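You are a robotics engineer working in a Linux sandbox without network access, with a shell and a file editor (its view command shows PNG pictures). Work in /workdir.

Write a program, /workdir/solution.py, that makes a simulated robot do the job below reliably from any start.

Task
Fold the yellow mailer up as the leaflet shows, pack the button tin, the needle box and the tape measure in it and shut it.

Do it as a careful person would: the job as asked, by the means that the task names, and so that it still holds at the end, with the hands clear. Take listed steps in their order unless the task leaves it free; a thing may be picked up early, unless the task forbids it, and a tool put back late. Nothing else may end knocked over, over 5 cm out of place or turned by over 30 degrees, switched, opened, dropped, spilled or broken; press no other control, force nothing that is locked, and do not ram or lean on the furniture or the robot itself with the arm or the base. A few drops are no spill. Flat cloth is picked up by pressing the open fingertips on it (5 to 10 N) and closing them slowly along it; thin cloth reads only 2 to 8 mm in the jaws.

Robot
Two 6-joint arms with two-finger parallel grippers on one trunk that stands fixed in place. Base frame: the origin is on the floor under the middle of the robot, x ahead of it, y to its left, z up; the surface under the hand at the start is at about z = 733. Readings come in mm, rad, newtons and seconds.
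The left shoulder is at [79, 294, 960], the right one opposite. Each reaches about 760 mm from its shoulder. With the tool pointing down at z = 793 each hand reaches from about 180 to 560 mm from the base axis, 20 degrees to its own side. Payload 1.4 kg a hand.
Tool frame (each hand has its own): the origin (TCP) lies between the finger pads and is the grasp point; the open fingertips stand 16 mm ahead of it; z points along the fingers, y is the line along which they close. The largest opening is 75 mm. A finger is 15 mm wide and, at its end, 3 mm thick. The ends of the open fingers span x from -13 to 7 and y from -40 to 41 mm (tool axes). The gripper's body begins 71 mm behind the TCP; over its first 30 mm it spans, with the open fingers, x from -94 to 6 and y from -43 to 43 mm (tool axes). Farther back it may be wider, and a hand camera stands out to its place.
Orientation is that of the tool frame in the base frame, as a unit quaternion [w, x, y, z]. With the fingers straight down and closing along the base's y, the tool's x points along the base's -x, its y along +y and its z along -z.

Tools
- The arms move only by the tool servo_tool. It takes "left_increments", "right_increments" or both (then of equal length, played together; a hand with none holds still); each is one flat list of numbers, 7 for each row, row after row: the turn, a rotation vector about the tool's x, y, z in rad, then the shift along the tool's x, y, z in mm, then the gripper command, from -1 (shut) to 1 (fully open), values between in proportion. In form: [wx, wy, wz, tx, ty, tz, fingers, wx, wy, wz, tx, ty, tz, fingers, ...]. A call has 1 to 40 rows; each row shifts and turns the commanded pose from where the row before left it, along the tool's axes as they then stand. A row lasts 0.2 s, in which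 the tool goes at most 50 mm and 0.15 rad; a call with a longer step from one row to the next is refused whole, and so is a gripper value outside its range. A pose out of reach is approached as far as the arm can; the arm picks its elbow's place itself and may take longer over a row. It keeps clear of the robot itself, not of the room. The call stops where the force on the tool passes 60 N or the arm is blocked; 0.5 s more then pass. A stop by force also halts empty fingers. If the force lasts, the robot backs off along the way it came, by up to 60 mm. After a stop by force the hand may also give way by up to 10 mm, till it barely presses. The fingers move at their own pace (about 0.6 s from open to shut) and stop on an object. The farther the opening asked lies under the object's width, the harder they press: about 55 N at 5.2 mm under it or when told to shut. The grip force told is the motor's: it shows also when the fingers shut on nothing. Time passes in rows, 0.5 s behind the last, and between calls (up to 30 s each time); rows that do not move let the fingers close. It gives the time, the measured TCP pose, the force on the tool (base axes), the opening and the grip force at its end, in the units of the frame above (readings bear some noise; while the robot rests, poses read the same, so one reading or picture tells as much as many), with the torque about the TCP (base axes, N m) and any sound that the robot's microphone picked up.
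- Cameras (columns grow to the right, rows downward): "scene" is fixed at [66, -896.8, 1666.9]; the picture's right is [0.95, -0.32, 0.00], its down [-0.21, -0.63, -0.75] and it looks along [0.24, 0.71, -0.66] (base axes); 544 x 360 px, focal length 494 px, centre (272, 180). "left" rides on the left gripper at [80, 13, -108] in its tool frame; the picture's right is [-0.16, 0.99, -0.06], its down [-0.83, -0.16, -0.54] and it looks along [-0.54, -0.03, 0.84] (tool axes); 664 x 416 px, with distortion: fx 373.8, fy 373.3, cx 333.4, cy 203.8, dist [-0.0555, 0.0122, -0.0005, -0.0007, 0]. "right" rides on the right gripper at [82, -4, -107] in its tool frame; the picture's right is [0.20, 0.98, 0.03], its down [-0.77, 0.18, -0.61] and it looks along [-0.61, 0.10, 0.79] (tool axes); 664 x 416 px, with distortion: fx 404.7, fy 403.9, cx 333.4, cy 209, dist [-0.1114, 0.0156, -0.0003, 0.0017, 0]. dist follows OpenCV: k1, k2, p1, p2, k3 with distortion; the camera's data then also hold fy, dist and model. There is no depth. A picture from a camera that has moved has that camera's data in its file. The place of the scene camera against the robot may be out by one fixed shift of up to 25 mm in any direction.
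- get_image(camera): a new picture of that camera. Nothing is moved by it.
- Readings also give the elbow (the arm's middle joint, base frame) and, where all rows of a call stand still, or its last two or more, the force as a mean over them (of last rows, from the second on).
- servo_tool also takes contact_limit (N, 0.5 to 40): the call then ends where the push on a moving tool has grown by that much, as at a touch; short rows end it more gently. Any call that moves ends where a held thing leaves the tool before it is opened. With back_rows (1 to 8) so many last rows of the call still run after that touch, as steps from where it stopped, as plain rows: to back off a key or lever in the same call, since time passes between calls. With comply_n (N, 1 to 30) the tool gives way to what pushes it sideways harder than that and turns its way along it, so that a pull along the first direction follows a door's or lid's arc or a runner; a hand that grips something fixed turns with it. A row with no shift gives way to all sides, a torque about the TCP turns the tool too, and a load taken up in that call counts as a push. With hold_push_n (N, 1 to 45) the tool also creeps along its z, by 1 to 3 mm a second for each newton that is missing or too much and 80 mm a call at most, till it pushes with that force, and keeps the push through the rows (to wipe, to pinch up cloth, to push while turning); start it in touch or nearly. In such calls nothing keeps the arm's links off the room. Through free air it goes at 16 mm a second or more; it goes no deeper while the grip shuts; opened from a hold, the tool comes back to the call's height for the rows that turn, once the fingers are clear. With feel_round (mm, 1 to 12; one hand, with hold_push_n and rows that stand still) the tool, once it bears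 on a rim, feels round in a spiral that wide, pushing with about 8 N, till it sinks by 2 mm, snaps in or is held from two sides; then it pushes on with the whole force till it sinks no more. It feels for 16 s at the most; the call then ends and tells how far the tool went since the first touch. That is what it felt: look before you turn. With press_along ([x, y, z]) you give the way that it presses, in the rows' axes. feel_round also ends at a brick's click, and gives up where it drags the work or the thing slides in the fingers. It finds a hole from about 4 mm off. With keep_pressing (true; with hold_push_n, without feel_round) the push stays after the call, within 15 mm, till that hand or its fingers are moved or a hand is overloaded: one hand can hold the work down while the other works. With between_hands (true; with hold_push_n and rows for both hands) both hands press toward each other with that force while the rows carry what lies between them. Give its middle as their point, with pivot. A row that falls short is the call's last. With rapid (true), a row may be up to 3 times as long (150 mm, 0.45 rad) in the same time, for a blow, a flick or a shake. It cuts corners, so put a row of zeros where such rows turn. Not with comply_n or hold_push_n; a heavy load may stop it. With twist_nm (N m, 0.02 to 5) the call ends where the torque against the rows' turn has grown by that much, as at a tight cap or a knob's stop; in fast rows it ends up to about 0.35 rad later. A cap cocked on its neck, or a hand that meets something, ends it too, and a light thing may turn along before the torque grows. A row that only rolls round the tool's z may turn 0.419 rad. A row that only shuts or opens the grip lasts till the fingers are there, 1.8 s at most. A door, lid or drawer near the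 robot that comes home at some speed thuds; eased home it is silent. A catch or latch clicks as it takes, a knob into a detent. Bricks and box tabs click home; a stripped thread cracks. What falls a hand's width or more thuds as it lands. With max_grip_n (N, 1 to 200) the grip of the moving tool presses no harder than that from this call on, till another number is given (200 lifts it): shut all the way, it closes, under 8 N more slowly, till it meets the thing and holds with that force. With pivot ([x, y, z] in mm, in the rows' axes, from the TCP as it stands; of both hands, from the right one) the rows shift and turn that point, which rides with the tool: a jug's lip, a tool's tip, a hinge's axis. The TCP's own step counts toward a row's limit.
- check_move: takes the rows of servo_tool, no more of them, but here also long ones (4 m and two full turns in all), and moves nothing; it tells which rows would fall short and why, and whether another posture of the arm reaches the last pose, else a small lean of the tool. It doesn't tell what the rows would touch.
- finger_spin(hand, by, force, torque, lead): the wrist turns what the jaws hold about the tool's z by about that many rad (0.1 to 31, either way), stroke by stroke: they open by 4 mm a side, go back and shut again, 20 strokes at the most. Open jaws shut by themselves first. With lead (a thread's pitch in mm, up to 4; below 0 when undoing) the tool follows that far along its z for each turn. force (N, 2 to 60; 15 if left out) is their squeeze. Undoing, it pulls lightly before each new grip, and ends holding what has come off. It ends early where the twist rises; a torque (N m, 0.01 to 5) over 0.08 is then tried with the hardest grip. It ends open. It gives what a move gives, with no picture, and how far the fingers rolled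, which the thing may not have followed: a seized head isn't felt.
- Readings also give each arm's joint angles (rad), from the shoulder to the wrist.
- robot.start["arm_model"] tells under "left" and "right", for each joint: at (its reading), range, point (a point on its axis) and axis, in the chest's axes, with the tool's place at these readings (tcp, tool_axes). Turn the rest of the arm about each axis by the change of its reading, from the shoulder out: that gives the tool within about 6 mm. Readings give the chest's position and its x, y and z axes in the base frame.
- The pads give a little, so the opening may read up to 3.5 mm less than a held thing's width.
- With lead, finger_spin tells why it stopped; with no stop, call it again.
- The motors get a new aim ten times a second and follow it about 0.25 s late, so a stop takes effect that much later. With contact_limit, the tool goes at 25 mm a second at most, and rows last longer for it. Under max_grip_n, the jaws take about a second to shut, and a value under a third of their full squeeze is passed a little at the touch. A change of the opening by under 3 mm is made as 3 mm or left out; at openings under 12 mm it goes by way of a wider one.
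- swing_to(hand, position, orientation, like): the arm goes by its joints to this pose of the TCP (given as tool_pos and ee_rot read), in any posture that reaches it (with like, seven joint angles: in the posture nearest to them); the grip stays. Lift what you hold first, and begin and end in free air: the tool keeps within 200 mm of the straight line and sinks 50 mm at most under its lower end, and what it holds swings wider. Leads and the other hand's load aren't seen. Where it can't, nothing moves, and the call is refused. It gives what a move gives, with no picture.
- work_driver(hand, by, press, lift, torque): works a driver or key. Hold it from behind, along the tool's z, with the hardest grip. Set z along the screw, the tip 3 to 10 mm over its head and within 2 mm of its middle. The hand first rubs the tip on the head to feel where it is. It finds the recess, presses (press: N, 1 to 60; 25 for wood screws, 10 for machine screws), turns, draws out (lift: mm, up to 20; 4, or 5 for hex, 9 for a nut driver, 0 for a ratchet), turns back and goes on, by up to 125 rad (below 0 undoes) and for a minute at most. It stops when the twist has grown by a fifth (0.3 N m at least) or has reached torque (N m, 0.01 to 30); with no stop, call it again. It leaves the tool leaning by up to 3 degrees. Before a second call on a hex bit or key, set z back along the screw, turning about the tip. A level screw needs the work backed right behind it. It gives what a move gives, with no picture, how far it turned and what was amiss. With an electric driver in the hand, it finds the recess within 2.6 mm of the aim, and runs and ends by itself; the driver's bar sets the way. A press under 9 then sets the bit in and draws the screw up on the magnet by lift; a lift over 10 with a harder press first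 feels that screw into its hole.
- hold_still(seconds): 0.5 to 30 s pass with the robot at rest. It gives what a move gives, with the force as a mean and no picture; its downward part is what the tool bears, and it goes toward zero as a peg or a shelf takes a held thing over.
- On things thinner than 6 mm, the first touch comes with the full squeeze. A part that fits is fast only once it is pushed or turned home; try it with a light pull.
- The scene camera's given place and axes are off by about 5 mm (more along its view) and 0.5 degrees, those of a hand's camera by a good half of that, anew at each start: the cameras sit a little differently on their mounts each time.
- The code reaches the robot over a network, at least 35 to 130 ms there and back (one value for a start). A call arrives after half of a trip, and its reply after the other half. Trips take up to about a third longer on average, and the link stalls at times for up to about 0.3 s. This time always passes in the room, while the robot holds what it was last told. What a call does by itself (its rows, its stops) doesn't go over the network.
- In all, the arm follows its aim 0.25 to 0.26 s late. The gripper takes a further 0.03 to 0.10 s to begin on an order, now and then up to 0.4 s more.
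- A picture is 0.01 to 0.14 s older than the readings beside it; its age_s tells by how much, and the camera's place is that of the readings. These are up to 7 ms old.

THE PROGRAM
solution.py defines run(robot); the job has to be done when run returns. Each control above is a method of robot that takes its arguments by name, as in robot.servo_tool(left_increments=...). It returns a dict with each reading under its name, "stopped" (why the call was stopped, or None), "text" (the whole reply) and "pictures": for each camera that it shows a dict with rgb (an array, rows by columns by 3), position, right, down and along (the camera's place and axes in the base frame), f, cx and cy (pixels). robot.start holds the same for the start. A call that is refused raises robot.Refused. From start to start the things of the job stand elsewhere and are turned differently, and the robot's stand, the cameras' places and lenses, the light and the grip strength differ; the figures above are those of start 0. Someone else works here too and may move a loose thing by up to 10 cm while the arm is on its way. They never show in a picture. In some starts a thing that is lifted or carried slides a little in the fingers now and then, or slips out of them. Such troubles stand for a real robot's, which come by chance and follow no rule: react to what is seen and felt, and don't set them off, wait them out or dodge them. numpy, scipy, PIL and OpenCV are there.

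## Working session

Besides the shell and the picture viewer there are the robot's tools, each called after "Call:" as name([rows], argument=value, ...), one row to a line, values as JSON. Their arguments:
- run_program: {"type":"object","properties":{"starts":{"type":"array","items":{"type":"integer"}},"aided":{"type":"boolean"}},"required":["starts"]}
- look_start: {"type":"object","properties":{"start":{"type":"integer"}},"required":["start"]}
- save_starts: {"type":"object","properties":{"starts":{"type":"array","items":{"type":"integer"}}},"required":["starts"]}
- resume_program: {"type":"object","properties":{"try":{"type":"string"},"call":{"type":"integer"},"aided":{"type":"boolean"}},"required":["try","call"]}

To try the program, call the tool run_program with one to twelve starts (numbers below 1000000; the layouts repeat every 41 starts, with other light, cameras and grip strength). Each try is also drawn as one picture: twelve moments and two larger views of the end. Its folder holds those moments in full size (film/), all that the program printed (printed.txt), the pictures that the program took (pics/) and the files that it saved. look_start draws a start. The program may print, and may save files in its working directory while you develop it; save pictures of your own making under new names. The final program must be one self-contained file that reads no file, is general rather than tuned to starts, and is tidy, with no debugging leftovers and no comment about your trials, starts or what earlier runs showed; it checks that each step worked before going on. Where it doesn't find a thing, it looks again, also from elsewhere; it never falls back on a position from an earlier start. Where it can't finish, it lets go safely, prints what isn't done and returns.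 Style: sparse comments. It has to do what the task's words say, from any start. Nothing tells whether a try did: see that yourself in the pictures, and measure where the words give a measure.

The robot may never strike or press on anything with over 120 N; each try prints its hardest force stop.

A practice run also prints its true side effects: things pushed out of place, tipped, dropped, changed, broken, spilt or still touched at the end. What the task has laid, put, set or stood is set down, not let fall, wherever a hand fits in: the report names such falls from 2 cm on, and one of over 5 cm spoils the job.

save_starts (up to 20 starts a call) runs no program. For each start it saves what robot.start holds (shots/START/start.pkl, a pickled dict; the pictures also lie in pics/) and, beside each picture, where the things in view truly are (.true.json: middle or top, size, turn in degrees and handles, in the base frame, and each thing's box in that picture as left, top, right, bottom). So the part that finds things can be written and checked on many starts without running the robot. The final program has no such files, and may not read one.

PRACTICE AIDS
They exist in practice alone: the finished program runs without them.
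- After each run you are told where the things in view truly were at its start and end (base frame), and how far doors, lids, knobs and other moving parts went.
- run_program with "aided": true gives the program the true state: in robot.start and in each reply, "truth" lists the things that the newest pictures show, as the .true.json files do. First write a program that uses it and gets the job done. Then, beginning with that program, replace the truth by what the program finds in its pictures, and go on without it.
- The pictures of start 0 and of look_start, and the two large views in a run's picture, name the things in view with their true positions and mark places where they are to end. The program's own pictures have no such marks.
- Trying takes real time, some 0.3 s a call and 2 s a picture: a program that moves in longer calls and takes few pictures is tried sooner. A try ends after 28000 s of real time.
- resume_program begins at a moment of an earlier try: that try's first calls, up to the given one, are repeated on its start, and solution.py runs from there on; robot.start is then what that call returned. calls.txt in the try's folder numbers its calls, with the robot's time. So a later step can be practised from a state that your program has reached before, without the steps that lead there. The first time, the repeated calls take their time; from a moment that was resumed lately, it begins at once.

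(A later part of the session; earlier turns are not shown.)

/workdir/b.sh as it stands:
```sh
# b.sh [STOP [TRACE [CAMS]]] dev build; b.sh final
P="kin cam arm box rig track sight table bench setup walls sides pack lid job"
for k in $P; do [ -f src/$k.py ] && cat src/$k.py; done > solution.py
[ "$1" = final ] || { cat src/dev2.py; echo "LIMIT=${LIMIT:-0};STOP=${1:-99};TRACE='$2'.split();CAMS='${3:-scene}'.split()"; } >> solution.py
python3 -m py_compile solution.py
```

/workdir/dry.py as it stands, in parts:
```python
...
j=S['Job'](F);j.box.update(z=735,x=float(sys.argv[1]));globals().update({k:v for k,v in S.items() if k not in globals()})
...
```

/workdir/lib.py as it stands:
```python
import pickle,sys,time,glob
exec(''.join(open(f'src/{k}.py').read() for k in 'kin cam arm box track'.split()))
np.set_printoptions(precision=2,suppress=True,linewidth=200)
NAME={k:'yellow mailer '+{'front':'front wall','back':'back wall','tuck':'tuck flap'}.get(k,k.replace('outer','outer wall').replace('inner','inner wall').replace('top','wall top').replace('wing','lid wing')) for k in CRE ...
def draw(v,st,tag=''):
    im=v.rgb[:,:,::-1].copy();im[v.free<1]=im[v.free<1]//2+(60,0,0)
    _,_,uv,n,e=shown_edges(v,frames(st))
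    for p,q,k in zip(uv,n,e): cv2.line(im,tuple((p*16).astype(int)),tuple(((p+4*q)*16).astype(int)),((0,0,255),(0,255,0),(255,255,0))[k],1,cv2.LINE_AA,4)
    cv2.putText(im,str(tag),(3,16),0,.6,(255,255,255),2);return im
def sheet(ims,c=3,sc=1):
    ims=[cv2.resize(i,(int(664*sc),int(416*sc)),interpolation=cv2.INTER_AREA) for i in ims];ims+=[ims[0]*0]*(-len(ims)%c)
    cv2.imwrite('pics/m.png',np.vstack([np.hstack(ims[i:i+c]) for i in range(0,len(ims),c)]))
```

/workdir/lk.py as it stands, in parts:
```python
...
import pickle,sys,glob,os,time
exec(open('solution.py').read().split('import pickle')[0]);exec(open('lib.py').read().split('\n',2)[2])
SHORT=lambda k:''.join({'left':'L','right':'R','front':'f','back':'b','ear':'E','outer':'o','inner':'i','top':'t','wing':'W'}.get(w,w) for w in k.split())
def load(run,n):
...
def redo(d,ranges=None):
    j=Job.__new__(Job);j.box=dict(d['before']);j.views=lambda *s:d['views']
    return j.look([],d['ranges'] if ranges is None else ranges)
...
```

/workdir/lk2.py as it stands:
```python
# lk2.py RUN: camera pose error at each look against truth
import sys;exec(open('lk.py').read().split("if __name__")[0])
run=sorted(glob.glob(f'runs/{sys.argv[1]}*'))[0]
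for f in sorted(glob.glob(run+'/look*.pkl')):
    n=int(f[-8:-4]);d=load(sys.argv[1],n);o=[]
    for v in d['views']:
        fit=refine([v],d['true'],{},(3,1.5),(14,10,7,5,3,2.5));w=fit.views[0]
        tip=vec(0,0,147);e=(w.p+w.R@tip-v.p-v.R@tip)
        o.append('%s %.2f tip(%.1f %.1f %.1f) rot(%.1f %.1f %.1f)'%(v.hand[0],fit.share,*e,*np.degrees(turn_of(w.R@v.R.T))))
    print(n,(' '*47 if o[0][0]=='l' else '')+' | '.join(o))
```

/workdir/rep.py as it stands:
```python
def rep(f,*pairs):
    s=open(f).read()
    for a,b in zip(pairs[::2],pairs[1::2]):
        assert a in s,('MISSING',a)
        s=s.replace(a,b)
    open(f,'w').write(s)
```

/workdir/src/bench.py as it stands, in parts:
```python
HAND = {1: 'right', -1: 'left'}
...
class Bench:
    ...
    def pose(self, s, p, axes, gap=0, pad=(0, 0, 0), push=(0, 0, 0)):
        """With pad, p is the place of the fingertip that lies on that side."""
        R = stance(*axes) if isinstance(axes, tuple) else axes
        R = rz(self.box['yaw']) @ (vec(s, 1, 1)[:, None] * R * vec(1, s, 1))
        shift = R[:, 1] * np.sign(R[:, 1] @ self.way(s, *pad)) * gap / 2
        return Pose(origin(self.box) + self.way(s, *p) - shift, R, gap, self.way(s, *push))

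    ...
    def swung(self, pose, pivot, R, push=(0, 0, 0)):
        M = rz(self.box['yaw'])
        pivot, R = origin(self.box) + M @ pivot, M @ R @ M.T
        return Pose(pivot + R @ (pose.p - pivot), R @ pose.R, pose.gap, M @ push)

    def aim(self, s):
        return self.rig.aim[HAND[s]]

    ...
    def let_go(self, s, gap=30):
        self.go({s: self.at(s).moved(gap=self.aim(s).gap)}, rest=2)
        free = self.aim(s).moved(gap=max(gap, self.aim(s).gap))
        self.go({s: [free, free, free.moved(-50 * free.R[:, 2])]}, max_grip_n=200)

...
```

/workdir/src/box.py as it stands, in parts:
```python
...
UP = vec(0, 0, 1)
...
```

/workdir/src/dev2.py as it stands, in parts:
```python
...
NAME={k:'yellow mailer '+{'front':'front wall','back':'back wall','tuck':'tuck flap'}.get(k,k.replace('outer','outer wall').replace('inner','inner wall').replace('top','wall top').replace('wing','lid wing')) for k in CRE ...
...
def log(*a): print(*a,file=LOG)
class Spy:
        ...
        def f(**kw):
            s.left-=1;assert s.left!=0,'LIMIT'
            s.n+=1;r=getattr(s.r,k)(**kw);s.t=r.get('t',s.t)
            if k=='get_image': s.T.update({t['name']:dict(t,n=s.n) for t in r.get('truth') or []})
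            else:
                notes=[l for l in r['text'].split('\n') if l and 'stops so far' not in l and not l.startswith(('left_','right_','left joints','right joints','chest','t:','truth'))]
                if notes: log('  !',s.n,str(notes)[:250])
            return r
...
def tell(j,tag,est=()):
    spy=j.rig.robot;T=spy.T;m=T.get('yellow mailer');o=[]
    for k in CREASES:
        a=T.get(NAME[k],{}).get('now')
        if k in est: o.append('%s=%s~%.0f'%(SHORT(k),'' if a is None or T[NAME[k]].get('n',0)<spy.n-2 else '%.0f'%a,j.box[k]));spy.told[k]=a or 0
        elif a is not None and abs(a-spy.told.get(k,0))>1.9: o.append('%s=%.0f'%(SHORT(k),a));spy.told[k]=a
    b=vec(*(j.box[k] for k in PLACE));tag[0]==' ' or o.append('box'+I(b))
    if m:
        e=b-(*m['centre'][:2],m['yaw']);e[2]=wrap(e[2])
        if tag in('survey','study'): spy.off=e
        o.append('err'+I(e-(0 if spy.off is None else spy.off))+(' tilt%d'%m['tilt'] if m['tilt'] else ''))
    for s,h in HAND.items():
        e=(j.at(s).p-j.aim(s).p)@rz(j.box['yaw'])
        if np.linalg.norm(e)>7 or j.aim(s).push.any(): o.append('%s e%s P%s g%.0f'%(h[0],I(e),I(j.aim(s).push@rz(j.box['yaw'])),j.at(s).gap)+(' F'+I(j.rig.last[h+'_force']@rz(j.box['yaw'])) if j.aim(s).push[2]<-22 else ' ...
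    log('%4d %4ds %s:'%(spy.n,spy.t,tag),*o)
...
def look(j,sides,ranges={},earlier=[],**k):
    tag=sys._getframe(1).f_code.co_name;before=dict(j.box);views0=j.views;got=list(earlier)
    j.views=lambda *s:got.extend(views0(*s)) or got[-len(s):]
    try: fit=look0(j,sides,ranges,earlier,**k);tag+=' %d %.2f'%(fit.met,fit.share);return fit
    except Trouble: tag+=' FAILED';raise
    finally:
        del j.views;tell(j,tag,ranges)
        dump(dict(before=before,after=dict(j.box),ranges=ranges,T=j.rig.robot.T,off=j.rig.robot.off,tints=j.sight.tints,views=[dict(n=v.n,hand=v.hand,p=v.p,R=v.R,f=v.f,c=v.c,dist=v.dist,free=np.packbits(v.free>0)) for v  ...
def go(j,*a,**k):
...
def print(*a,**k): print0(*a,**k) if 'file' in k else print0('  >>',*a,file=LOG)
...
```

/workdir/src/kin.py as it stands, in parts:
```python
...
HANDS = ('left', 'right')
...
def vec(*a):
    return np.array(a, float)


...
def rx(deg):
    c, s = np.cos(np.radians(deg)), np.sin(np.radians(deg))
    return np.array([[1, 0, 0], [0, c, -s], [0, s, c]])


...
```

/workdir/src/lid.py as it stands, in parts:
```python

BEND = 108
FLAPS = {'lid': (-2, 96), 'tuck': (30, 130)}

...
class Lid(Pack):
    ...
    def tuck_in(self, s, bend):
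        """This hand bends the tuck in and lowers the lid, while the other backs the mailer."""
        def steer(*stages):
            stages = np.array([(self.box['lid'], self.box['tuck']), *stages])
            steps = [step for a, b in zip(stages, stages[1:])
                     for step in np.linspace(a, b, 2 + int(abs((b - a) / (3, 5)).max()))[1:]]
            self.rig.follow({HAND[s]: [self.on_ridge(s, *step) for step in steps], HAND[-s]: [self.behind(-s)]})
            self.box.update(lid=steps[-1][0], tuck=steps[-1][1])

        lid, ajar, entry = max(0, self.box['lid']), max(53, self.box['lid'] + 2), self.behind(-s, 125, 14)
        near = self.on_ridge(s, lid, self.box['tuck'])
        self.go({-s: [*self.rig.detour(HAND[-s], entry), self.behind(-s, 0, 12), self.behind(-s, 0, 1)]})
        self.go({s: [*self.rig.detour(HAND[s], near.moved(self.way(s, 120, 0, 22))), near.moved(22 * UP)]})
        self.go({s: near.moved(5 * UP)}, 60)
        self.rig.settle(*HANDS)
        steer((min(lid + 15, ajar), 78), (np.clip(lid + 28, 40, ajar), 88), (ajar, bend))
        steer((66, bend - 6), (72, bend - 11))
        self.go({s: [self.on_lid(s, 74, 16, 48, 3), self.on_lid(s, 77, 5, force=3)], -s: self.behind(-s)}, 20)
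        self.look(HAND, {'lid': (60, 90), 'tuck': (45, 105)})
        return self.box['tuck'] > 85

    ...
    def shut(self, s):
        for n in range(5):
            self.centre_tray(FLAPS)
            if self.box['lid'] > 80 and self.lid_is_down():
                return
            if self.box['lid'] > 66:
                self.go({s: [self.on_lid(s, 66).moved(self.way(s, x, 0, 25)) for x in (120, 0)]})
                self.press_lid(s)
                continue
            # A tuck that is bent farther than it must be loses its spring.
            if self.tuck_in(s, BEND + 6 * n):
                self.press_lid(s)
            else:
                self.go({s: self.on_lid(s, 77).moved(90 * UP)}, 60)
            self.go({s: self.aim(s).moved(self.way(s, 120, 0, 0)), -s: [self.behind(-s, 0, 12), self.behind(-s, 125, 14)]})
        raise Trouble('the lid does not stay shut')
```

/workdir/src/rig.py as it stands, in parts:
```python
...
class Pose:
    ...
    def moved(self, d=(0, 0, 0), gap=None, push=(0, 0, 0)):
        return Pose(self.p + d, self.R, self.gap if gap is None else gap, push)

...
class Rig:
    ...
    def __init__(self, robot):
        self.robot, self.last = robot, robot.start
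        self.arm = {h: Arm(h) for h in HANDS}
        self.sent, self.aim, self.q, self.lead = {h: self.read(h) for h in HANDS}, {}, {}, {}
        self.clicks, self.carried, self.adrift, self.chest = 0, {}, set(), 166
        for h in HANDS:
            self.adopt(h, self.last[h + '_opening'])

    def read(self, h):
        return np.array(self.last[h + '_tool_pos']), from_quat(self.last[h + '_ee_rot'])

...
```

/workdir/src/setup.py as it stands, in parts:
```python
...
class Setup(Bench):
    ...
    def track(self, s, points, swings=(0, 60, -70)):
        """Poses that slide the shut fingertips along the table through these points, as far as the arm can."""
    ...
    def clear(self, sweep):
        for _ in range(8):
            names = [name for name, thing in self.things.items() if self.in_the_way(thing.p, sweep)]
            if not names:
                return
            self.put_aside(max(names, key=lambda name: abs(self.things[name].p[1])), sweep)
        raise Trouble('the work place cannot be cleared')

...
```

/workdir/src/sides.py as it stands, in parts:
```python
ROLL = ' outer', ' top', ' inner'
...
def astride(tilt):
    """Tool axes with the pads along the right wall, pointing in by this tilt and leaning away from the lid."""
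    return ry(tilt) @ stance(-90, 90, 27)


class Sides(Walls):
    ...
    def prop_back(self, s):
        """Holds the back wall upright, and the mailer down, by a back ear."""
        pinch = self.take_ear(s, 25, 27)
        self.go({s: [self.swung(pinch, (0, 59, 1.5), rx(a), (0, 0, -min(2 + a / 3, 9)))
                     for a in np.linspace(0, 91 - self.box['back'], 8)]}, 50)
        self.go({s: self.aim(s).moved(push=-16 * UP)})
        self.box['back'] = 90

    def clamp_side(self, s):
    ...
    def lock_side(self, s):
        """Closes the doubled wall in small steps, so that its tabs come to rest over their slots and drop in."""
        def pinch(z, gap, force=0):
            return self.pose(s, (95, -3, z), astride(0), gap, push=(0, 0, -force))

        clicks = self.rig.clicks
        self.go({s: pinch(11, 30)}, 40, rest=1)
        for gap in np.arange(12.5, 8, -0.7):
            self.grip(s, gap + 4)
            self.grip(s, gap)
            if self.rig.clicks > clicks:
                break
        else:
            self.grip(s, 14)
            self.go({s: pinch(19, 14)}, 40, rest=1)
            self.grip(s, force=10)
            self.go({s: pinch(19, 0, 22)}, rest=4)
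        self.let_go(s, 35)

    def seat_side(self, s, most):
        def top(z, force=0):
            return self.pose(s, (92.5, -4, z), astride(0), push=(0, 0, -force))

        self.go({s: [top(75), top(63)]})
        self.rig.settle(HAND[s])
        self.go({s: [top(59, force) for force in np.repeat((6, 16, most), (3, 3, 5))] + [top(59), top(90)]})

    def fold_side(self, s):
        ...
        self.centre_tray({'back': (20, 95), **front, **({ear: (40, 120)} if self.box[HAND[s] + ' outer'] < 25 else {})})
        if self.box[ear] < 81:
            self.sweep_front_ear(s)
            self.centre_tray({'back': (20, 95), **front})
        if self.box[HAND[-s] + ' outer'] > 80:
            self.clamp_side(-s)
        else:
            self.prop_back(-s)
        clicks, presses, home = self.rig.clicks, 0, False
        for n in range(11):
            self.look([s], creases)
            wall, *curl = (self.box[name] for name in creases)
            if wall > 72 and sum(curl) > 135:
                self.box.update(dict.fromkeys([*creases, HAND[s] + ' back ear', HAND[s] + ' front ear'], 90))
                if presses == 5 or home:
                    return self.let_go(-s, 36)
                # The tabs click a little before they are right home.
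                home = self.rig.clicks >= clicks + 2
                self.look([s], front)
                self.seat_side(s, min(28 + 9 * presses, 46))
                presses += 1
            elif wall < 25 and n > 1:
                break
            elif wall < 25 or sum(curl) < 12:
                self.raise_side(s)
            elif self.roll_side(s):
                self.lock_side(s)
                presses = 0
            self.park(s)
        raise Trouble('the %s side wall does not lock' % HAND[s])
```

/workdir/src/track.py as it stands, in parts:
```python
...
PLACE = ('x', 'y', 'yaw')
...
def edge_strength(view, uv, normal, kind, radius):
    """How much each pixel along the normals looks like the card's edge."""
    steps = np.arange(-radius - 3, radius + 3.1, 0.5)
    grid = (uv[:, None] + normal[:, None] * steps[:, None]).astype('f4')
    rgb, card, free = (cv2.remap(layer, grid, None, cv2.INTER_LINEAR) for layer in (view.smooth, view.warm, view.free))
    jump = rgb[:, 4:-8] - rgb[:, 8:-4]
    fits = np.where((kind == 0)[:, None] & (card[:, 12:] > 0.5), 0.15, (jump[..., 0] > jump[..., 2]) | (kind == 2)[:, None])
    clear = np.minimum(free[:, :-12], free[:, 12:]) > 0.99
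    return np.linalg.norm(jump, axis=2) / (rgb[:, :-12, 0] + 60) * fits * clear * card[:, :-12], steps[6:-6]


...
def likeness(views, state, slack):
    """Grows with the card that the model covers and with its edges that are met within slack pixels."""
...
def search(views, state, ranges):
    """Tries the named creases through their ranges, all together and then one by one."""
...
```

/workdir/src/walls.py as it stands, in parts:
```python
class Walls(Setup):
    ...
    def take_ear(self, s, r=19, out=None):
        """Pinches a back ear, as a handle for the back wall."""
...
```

View /workdir/pics/m.png

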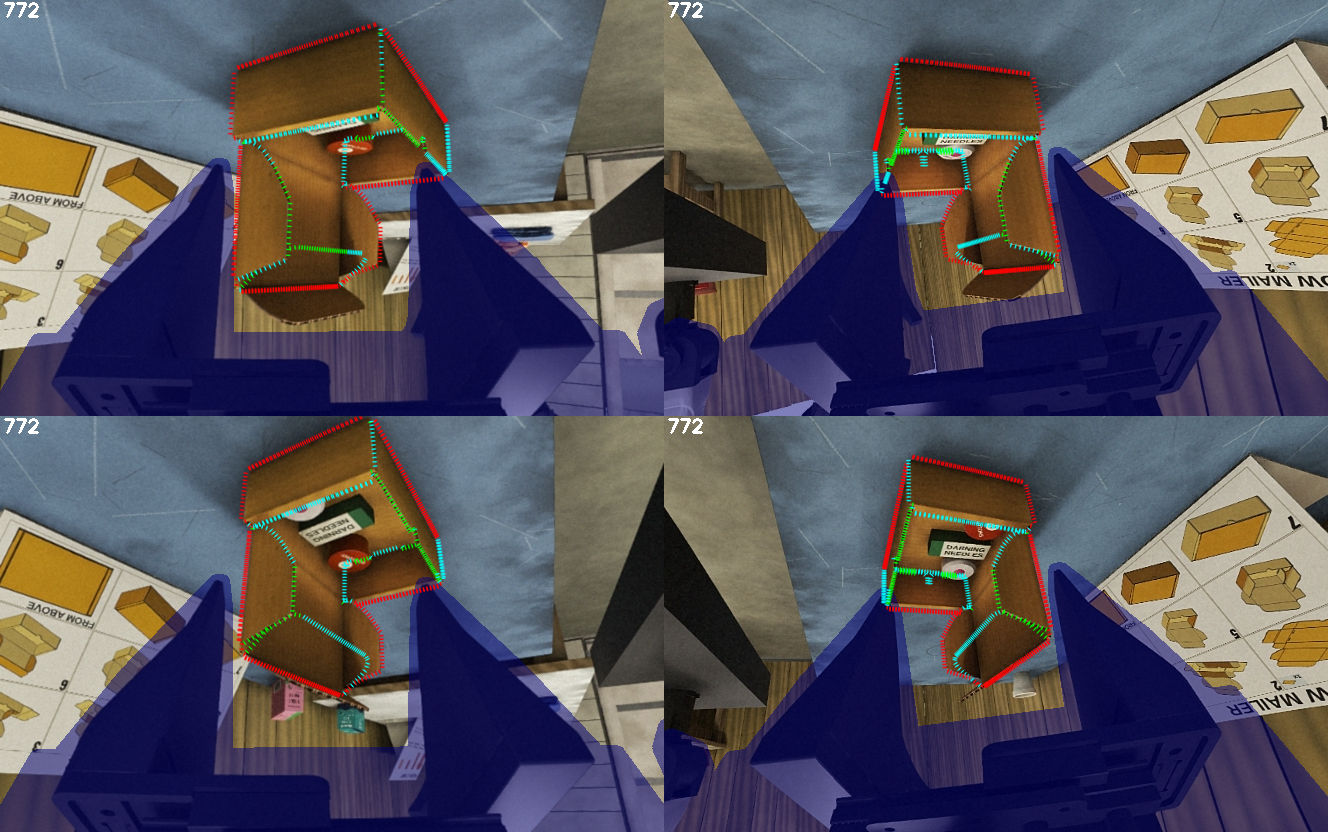

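```bash
cd /workdir && python3 - <<'E'
from rep import rep
rep('src/track.py',"""    fits = ((jump[..., 0] > jump[..., 2]) | (kind == 2)[:, None]) * (1 - 0.85 * (kind == 0)[:, None] * card[:, 12:])
""","""    fits = np.where((kind == 0)[:, None] & (card[:, 12:] > 0.5), 0.15, (jump[..., 0] > jump[..., 2]) | (kind == 2)[:, None])
""")
E
sh b.sh 99; cat > tk.py <<'E'
import sys,re;args=sys.argv[1:];sys.argv=['x'];exec(open('lk.py').read().split("if __name__")[0])
for r in sorted(glob.glob('runs/'+args[0])):
    if sorted(glob.glob(r+'*'))[0]!=r: continue
    out=[]
    for l in open(r+'/log.txt'):
        if re.search(args[1],l) and 'FAILED' not in l:
            n=int(l.split()[0]);d=load(r[5:],n)
            try: f=redo(d).state
            except Trouble: out.append('%d fails'%n);continue
            out.append('%d '%n+' '.join('%s=%.0f:%.0f>%.0f'%(SHORT(k),d['true'][k],d['after'][k],f[k]) for k in d['ranges']))
            if len(out)==int(args[2]): break
    print(r[5:],*out,sep=' | ',flush=True)
E
(timeout 550 python3 tk.py '11[14]_start*' 'tuck=[5-9][0-9]~|tuck=1[0-9][0-9]~' 3 > /tmp/a &  timeout 550 python3 tk.py '109_start*' 'tuck=[5-9][0-9]~|tuck=1[0-9][0-9]~' 2 > /tmp/b; wait); cat /tmp/a /tmp/b
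```

```text
111_start12
111_start2 | 857 lid=-1:-2>-2 tuck=60:62>62 | 867 lid=-1:-2>-2 tuck=60:61>62 | 901 lid=58:57>57 tuck=110:110>110
111_start22 | 777 lid=-0:-2>-2 tuck=58:55>55 | 787 lid=-0:-2>-2 tuck=58:55>55 | 822 lid=55:54>54 tuck=123:118>120
111_start27
111_start30 | 752 lid=-1:-2>-2 tuck=57:55>54 | 762 lid=-1:-2>-2 tuck=57:55>54 | 798 lid=55:55>54 tuck=118:118>118
111_start35 | 789 lid=-0:-2>-2 tuck=58:59>55 | 799 lid=-0:-2>-2 tuck=58:56>54 | 834 lid=56:50>55 tuck=112:115>111
111_start4
111_start5 | 812 lid=-1:-2>-2 tuck=60:60>60 | 822 lid=-1:-2>-2 tuck=60:57>59 | 858 lid=57:56>56 tuck=113:140>140
114_start12 | 812 lid=-0:-1>-1 tuck=58:72>74 | 822 lid=-0:-1>-1 tuck=58:54>54 | 869 lid=71:72>72 tuck=102:105>105
114_start13 | 792 lid=-1:-2>-2 tuck=58:59>60 | 802 lid=-1:-2>-2 tuck=58:59>60 | 849 lid=75:76>76 tuck=100:106>106
114_start14 | 762 lid=-1:-2>-2 tuck=58:87>87 | 772 lid=-1:-2>-2 tuck=58:131>131 | 843 lid=31:31>31 tuck=69:69>69
114_start16
114_start18 | 766 lid=-1:-2>-2 tuck=58:59>56 | 776 lid=-1:-2>-2 tuck=58:56>55 | 823 lid=74:75>75 tuck=100:105>105
114_start19
114_start22 | 769 lid=-0:-2>-2 tuck=58:55>55 | 779 lid=-0:-2>-2 tuck=58:55>55 | 826 lid=74:72>72 tuck=101:95>95
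114_start27
114_start4 | 795 lid=-1:-2>-2 tuck=58:57>57 | 805 lid=-1:-2>-2 tuck=58:57>58 | 850 lid=74:74>74 tuck=60:62>62
114_start7 | 795 lid=-1:-2>-2 tuck=59:56>56 | 805 lid=-1:-2>-2 tuck=59:57>56 | 852 lid=75:73>73 tuck=101:105>105
109_start1 | 765 lid=-0:-3>-3 tuck=58:56>56 | 775 lid=-1:-2>-2 tuck=58:56>56
109_start10
109_start11 | 831 lid=-0:-2>-2 tuck=59:69>61 | 841 lid=-0:-2>-2 tuck=59:73>61
109_start2 | 868 lid=-0:-1>-2 tuck=60:70>62 | 878 lid=-0:-2>-2 tuck=60:73>73
109_start3 | 868 lid=-1:-2>-2 tuck=58:70>54 | 878 lid=-1:-2>-2 tuck=58:54>54
109_start39 | 839 lid=-1:-2>-2 tuck=59:56>56 | 849 lid=-1:-2>-2 tuck=59:56>56
109_start4
109_start5
109_start6 | 821 lid=-1:-3>-3 tuck=60:61>57 | 831 lid=-1:-3>-3 tuck=60:61>57
109_start8 | 795 lid=-1:-2>-2 tuck=58:57>59 | 805 lid=-1:-2>-2 tuck=58:58>56
```

```bash
cd /workdir && cat > tk2.py <<'E'
import sys;args=sys.argv[1:];sys.argv=['x'];exec(open('lk.py').read().split("if __name__")[0])
d=load(*args);ims=[]
G=lambda a:cv2.cvtColor((a*255).astype('u1'),cv2.COLOR_GRAY2BGR)
for v in d['views'][:2]:
    ims+=[x[200:,150:500] for x in (G((v.warm+v.card)/2),draw(v,{**d['after'],'tuck':d['true']['tuck']},''),np.clip(v.rgb[:,:,::-1]*2.,0,255).astype('u1'))]
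cv2.imwrite('pics/m.png',np.vstack([np.hstack(ims[:3]),np.hstack(ims[3:])]))
print(np.median(d['tints']['right'],0),d['views'][0].smooth[300,305],d['views'][0].smooth[315,300],d['views'][0].smooth[300,390])
for a in range(0,131,10): print(a,[ (round(likeness([v],{**d['after'],'tuck':a},0)-likeness([v],{**d['after'],'tuck':60},0)),round(likeness([v],{**d['after'],'tuck':a},5)-likeness([v],{**d['after'],'tuck':60},5))) for v in d['views']])
E
python3 tk2.py 114_start14 772; sed -n '/^CK 17/,$p' runs/114_start4/log.txt | cut -c1-170
```

```text
[0.4  0.77] [64.8  41.64 18.42] [62.96 38.8  15.72] [97.43 82.5  44.43]
0 [(-2, -22), (0, -17), (-27, -46), (-27, -37)]
10 [(-2, -22), (0, -16), (-28, -52), (-26, -36)]
20 [(-2, -23), (0, -15), (-28, -53), (-23, -35)]
30 [(-1, -23), (0, -13), (-25, -49), (-19, -27)]
40 [(-1, -23), (0, -12), (-20, -38), (-12, -17)]
50 [(-1, -12), (0, -5), (-9, 4), (-7, 4)]
60 [(0, 0), (0, 0), (0, 0), (0, 0)]
70 [(-2, -28), (0, -20), (0, -1), (-1, 49)]
80 [(-4, -31), (0, -22), (0, 12), (-2, 47)]
90 [(-5, -22), (-1, -15), (1, 12), (-4, 35)]
100 [(-5, -30), (-1, -23), (0, 6), (-3, 46)]
110 [(-5, -42), (-1, -27), (0, 17), (-1, 58)]
120 [(-5, -45), (-1, -26), (1, 19), (0, 63)]
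130 [(-5, -36), (-1, -20), (1, 22), (0, 65)]
CK 17 crease_tuck 1 call 797
 805 1257s look_round 1734 0.74: lid=~-2 tuck=58~57 box(404,1,-89) err(1,0,0)
 850 1307s tuck_in 167 0.77: lid=74~74 tuck=60~62 box(407,0,-88) err(-1,0,0) r e(-3,8,2) P(0,0,-3) g66
 861 1322s look_round 1717 0.79: lid=43~42 tuck=60~63 box(404,-1,-89) err(1,0,1)
 897 1363s tuck_in 170 0.85: lid=76~76 tuck=100~105 box(400,0,-87) err(-1,1,1) r e(3,4,-2) P(0,0,-3) g67
 910 1386s look_round 1801 0.81: lid=91~86 tuck=88~130 LW=89 box(401,2,-87) err(0,3,1)
 914 1394s lid_is_down 439 0.81: lid=91~88 tuck=88~72 box(401,4,-87) err(0,5,1)
 919 1402s shut: box(401,4,-87) err(0,5,1)
CK 18 shut 1 call 919
real 1986s
```

View /workdir/pics/m.png

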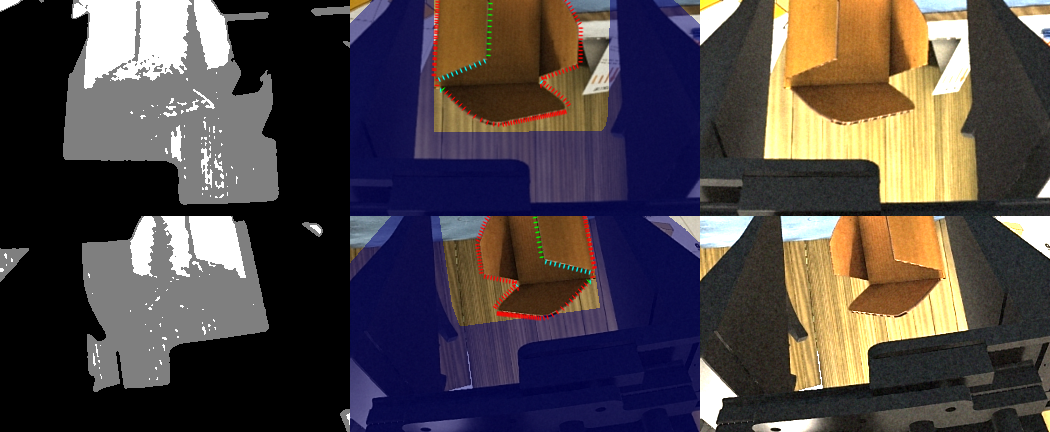

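```bash
cd /workdir && python3 - <<'E'
import pickle,glob
for r in ('114_start12','114_start22','111_start22','114_start7'):
    o=[];last=None
    for f in sorted(glob.glob(f'runs/{r}/look*.pkl')):
        n=int(f[-8:-4])
        if n<400: continue
        T=pickle.load(open(f,'rb'))['T'];b=T['yellow mailer back wall']['now']
        if b>80 and (last is None or abs(b-last)>.25): o.append('%d:%.1f'%(n,b));last=b
    print(r,*o)
E
cat src/pack.py
```

```text
114_start12 463:89.0 523:89.3 742:89.8 869:91.3
114_start22 420:89.6 458:90.4 495:89.9 826:90.9
111_start22 418:89.5 428:89.8 458:90.7 472:91.0 493:90.0 822:91.4 865:90.8
114_start7 446:90.7 487:91.4 515:91.0 525:90.4 557:90.1 725:89.8 852:91.4


# Where each thing is set down in the tray, and how far it is then slid toward the middle.
LAYOUT = {'button tin': (50, 19, 0), 'needle box': (-8, 2, 0), 'tape measure': (-57, 19, 10)}


class Pack(Sides):
    end = 1

    def stowing(self, thing):
        """How to take a thing so that the hand fits into the tray with it."""
        if self.inside(thing):
            return None
        x, y, slide = LAYOUT[thing.name]
        for s, tilt, pose in self.grasps(thing, (20, 30, 10) if thing.round else (30, 38, 20), (0, 12, -12)):
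            if thing.name == next(iter(LAYOUT)):
                self.end = s
            # The hand leans away from the upright lid, which would catch the wrist.
            axes, z = (rx(18) @ stance(0, 180, 20), 17) if thing.round else (stance(-90, 90, max(tilt, 30)), 9)
            k = s * self.end
            way = [self.pose(s, p, axes) for p in ((230, -15, 48), (165, -15, 48), (140, -12, 90), (k * x, y - 18, 90),
                                                   (k * x, y - 7, 45), (k * x, y, z), (k * (x + slide), y, z))]
            if self.rig.reaches(HAND[s], *way):
                return s, pose, way

    def inside(self, thing):
        return (abs((thing.p - origin(self.box)) @ rz(self.box['yaw']))[:2] < (85, 55)).all()

    def in_tray(self, name, views):
        """Colours are dull in the tray's shade, so this looks for the thing's shape in what is not card."""
        masks = [(view.card == 0) & (view.smooth.max(2) > 30) for view in views]
        seen, share = fit_thing(views, masks, Thing(name, self.things[name].p + 3 * UP, self.box['yaw'] + 90))
        return share > 0.7 and self.inside(seen)

    def pack(self, name):
        for _ in range(5):
            views = self.centre_tray().views
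            if np.linalg.norm(self.things[name].p - origin(self.box)) < 200:
                self.go({1: self.pose(1, (45, -18, 100), (0, 180, 5), 75)})
                if self.in_tray(name, views + self.views(1)):
                    return
                self.park(1)
            choice = self.pick(name, self.stowing)
            if choice:
                s, _, way = choice
                if self.deliver(s, name, way[:-2], way[-2:]):
                    self.loosen(s, self.at(s).gap + 7)
                    self.go({s: [pose.moved(gap=self.aim(s).gap) for pose in way[4:2:-1]]}, 70)
            elif not self.inside(self.things[name]):
                self.put_aside(name, swept(self.box, self.box))
        raise Trouble('the %s is not in the mailer' % name)
```

```bash
cd /workdir && python3 - <<'E'
from rep import rep
rep('src/sides.py','''        """Holds the back wall upright, and the mailer down, by a back ear."""
        pinch = self.take_ear(s, 25, 27)
        self.go({s: [self.swung(pinch, (0, 59, 1.5), rx(a), (0, 0, -min(2 + a / 3, 9)))
                     for a in np.linspace(0, 91 - self.box['back'], 8)]}, 50)
        self.go({s: self.aim(s).moved(push=-16 * UP)})
        self.box['back'] = 90
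''','''        """Holds the mailer down by a back ear, with the back wall just short of upright to keep the lid clear."""
        pinch, hinge, goal = self.take_ear(s, 25, 27), (0, 59, 1.5), 88
        self.go({s: [self.swung(pinch, hinge, rx(a), (0, 0, -min(2 + a / 3, 9)))
                     for a in np.linspace(0, goal - self.box['back'], 8)]}, 50)
        self.box['back'] = goal
        for _ in range(7):
            self.go({s: self.swung(self.aim(s), hinge, rx(1.2 * (goal - self.box['back'])), (0, 0, -16))}, rest=2)
            self.look([-s], {'back': (80, 92.5)})
            if abs(self.box['back'] - goal) < 0.8:
                break
''','''    def seat_side(self, s, most):''','''    def seat_side(self, s):''',
'''np.repeat((6, 16, most), (3, 3, 5))''','''np.repeat((6, 16, 28), (3, 3, 5))''',
'''        self.go({s: pinch(11, 30)}, 40, rest=1)
''','''        self.go({s: pinch(11, 30)}, 40, rest=1)
''',
'''        clicks, presses, home = self.rig.clicks, 0, False
        for n in range(11):
            self.look([s], creases)
            wall, *curl = (self.box[name] for name in creases)
            if wall > 72 and sum(curl) > 135:
                self.box.update(dict.fromkeys([*creases, HAND[s] + ' back ear', HAND[s] + ' front ear'], 90))
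                if presses == 5 or home:
                    return self.let_go(-s, 36)
                # The tabs click a little before they are right home.
                home = self.rig.clicks >= clicks + 2
                self.look([s], front)
                self.seat_side(s, min(28 + 9 * presses, 46))
                presses += 1
''','''        presses, home = 0, False
        for n in range(12):
            self.look([s], creases)
            wall, *curl = (self.box[name] for name in creases)
            if wall > 72 and sum(curl) > 135:
                self.box.update(dict.fromkeys([*creases, HAND[s] + ' back ear', HAND[s] + ' front ear'], 90))
                if home or presses == 9:
                    self.box['back'], self.rig.clicks = 90, 0
                    return self.let_go(-s, 36)
                # The tabs click a little before they are right home. Silent ones stand beside their slots.
                home = self.rig.clicks >= 2
                self.look([s], front)
                if home or presses % 2 == 0:
                    self.seat_side(s)
                else:
                    self.go({s: self.pose(s, (93, -3, 85), astride(0), 34)})
                    self.lock_side(s)
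                presses += 1
''')
rep('src/lid.py','BEND = 108','BEND = 106','BEND + 6 * n','BEND + 5 * n',
'''        lid, ajar, entry =''','''        self.box['tuck'] = np.clip(self.box['tuck'], 54, 0.57 * bend)
        lid, ajar, entry =''',
"FLAPS = {'lid': (-2, 96), 'tuck': (30, 130)}","FLAPS = {'lid': (-2, 96), 'tuck': (45, 95)}")
rep('src/dev2.py',"""    b=vec(*(j.box[k] for k in PLACE))""","""    for h in HANDS:
        P=[T.get(NAME[h+k],{}) for k in ROLL]
        if all(p.get('n',0)>=spy.n-3 for p in P[1:]) and P[1]['now']+P[2]['now']>150 and tag[0]==' ':
            a=np.radians(np.cumsum([P[0]['now'] if P[0].get('n',0)>=spy.n-3 else 90,P[1]['now'],P[2]['now']]));o.append('%s[%.1f %.1f %.1f]tab%.1f'%(h[0],np.degrees(a[0]),P[1]['now'],P[2]['now'],98.3+np.cos(a)@(55,6.8,56)))
    b=vec(*(j.box[k] for k in PLACE))""")
E
grep -n "clicks" src/{rig,sides,setup,lid,pack,bench,walls}.py; LIMIT=1300 sh b.sh 11 "+lock_side seat_side" "left scene"; python3 dry.py 397 2>&1 | tail -5
```

```text
src/rig.py:36:        self.clicks, self.carried, self.adrift, self.chest = 0, {}, set(), 166
src/rig.py:153:        self.clicks += reply['text'].count('click')
src/sides.py:94:        clicks = self.rig.clicks
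src/sides.py:99:            if self.rig.clicks > clicks:
src/sides.py:134:                    self.box['back'], self.rig.clicks = 90, 0
src/sides.py:137:                home = self.rig.clicks >= 2
<crease_back_ear> <crease_back_ear> <raise_back> <start_front> <raise_front> look_round {'cc': 34}; look_round {'cc': 29}; <sweep_front_ear> <sweep_front_ear> <fold_side> <fold_side> end ; 
```

```bash
cd /workdir && cp solution.py /tmp/sol_reg.py && sed "s#open('solution.py')#open('/tmp/sol_reg.py')#" lk.py > lk2.py && cat > reg.py <<'E'
import sys,re;args=sys.argv[1:];sys.argv=['x'];exec(open('lk2.py').read().split("if __name__")[0])
for r in sorted(glob.glob('runs/'+args[0])):
    if sorted(glob.glob(r+'*'))[0]!=r: continue
    out=[];c=0
    for f in sorted(glob.glob(r+'/look*.pkl'))[:75]:
        n=int(f[-8:-4]);d=load(r[5:],n)
        if not d['ranges'] or 'tuck' in d['ranges']: continue
        c+=1
        try: f=redo(d).state
        except Trouble: out.append('%d fails'%n);continue
        ch=[k for k in (*PLACE,*d['ranges']) if abs(f[k]-d['after'][k])>3 and 'top' not in k and 'inner' not in k]
        if ch: out.append('%d '%n+' '.join('%s=%.0f:%.0f>%.0f'%(SHORT(k),d['true'][k],d['after'][k],f[k]) for k in ch))
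    print(r[5:],c,*out,sep=' | ',flush=True)
E
nohup nice python3 reg.py '114_start*' > /tmp/reg.txt 2>&1 &
sleep 1; cd /workdir; LIMIT=1400 sh b.sh 99 "+lock_side seat_side" "left scene"
```

```text
(no output)
```

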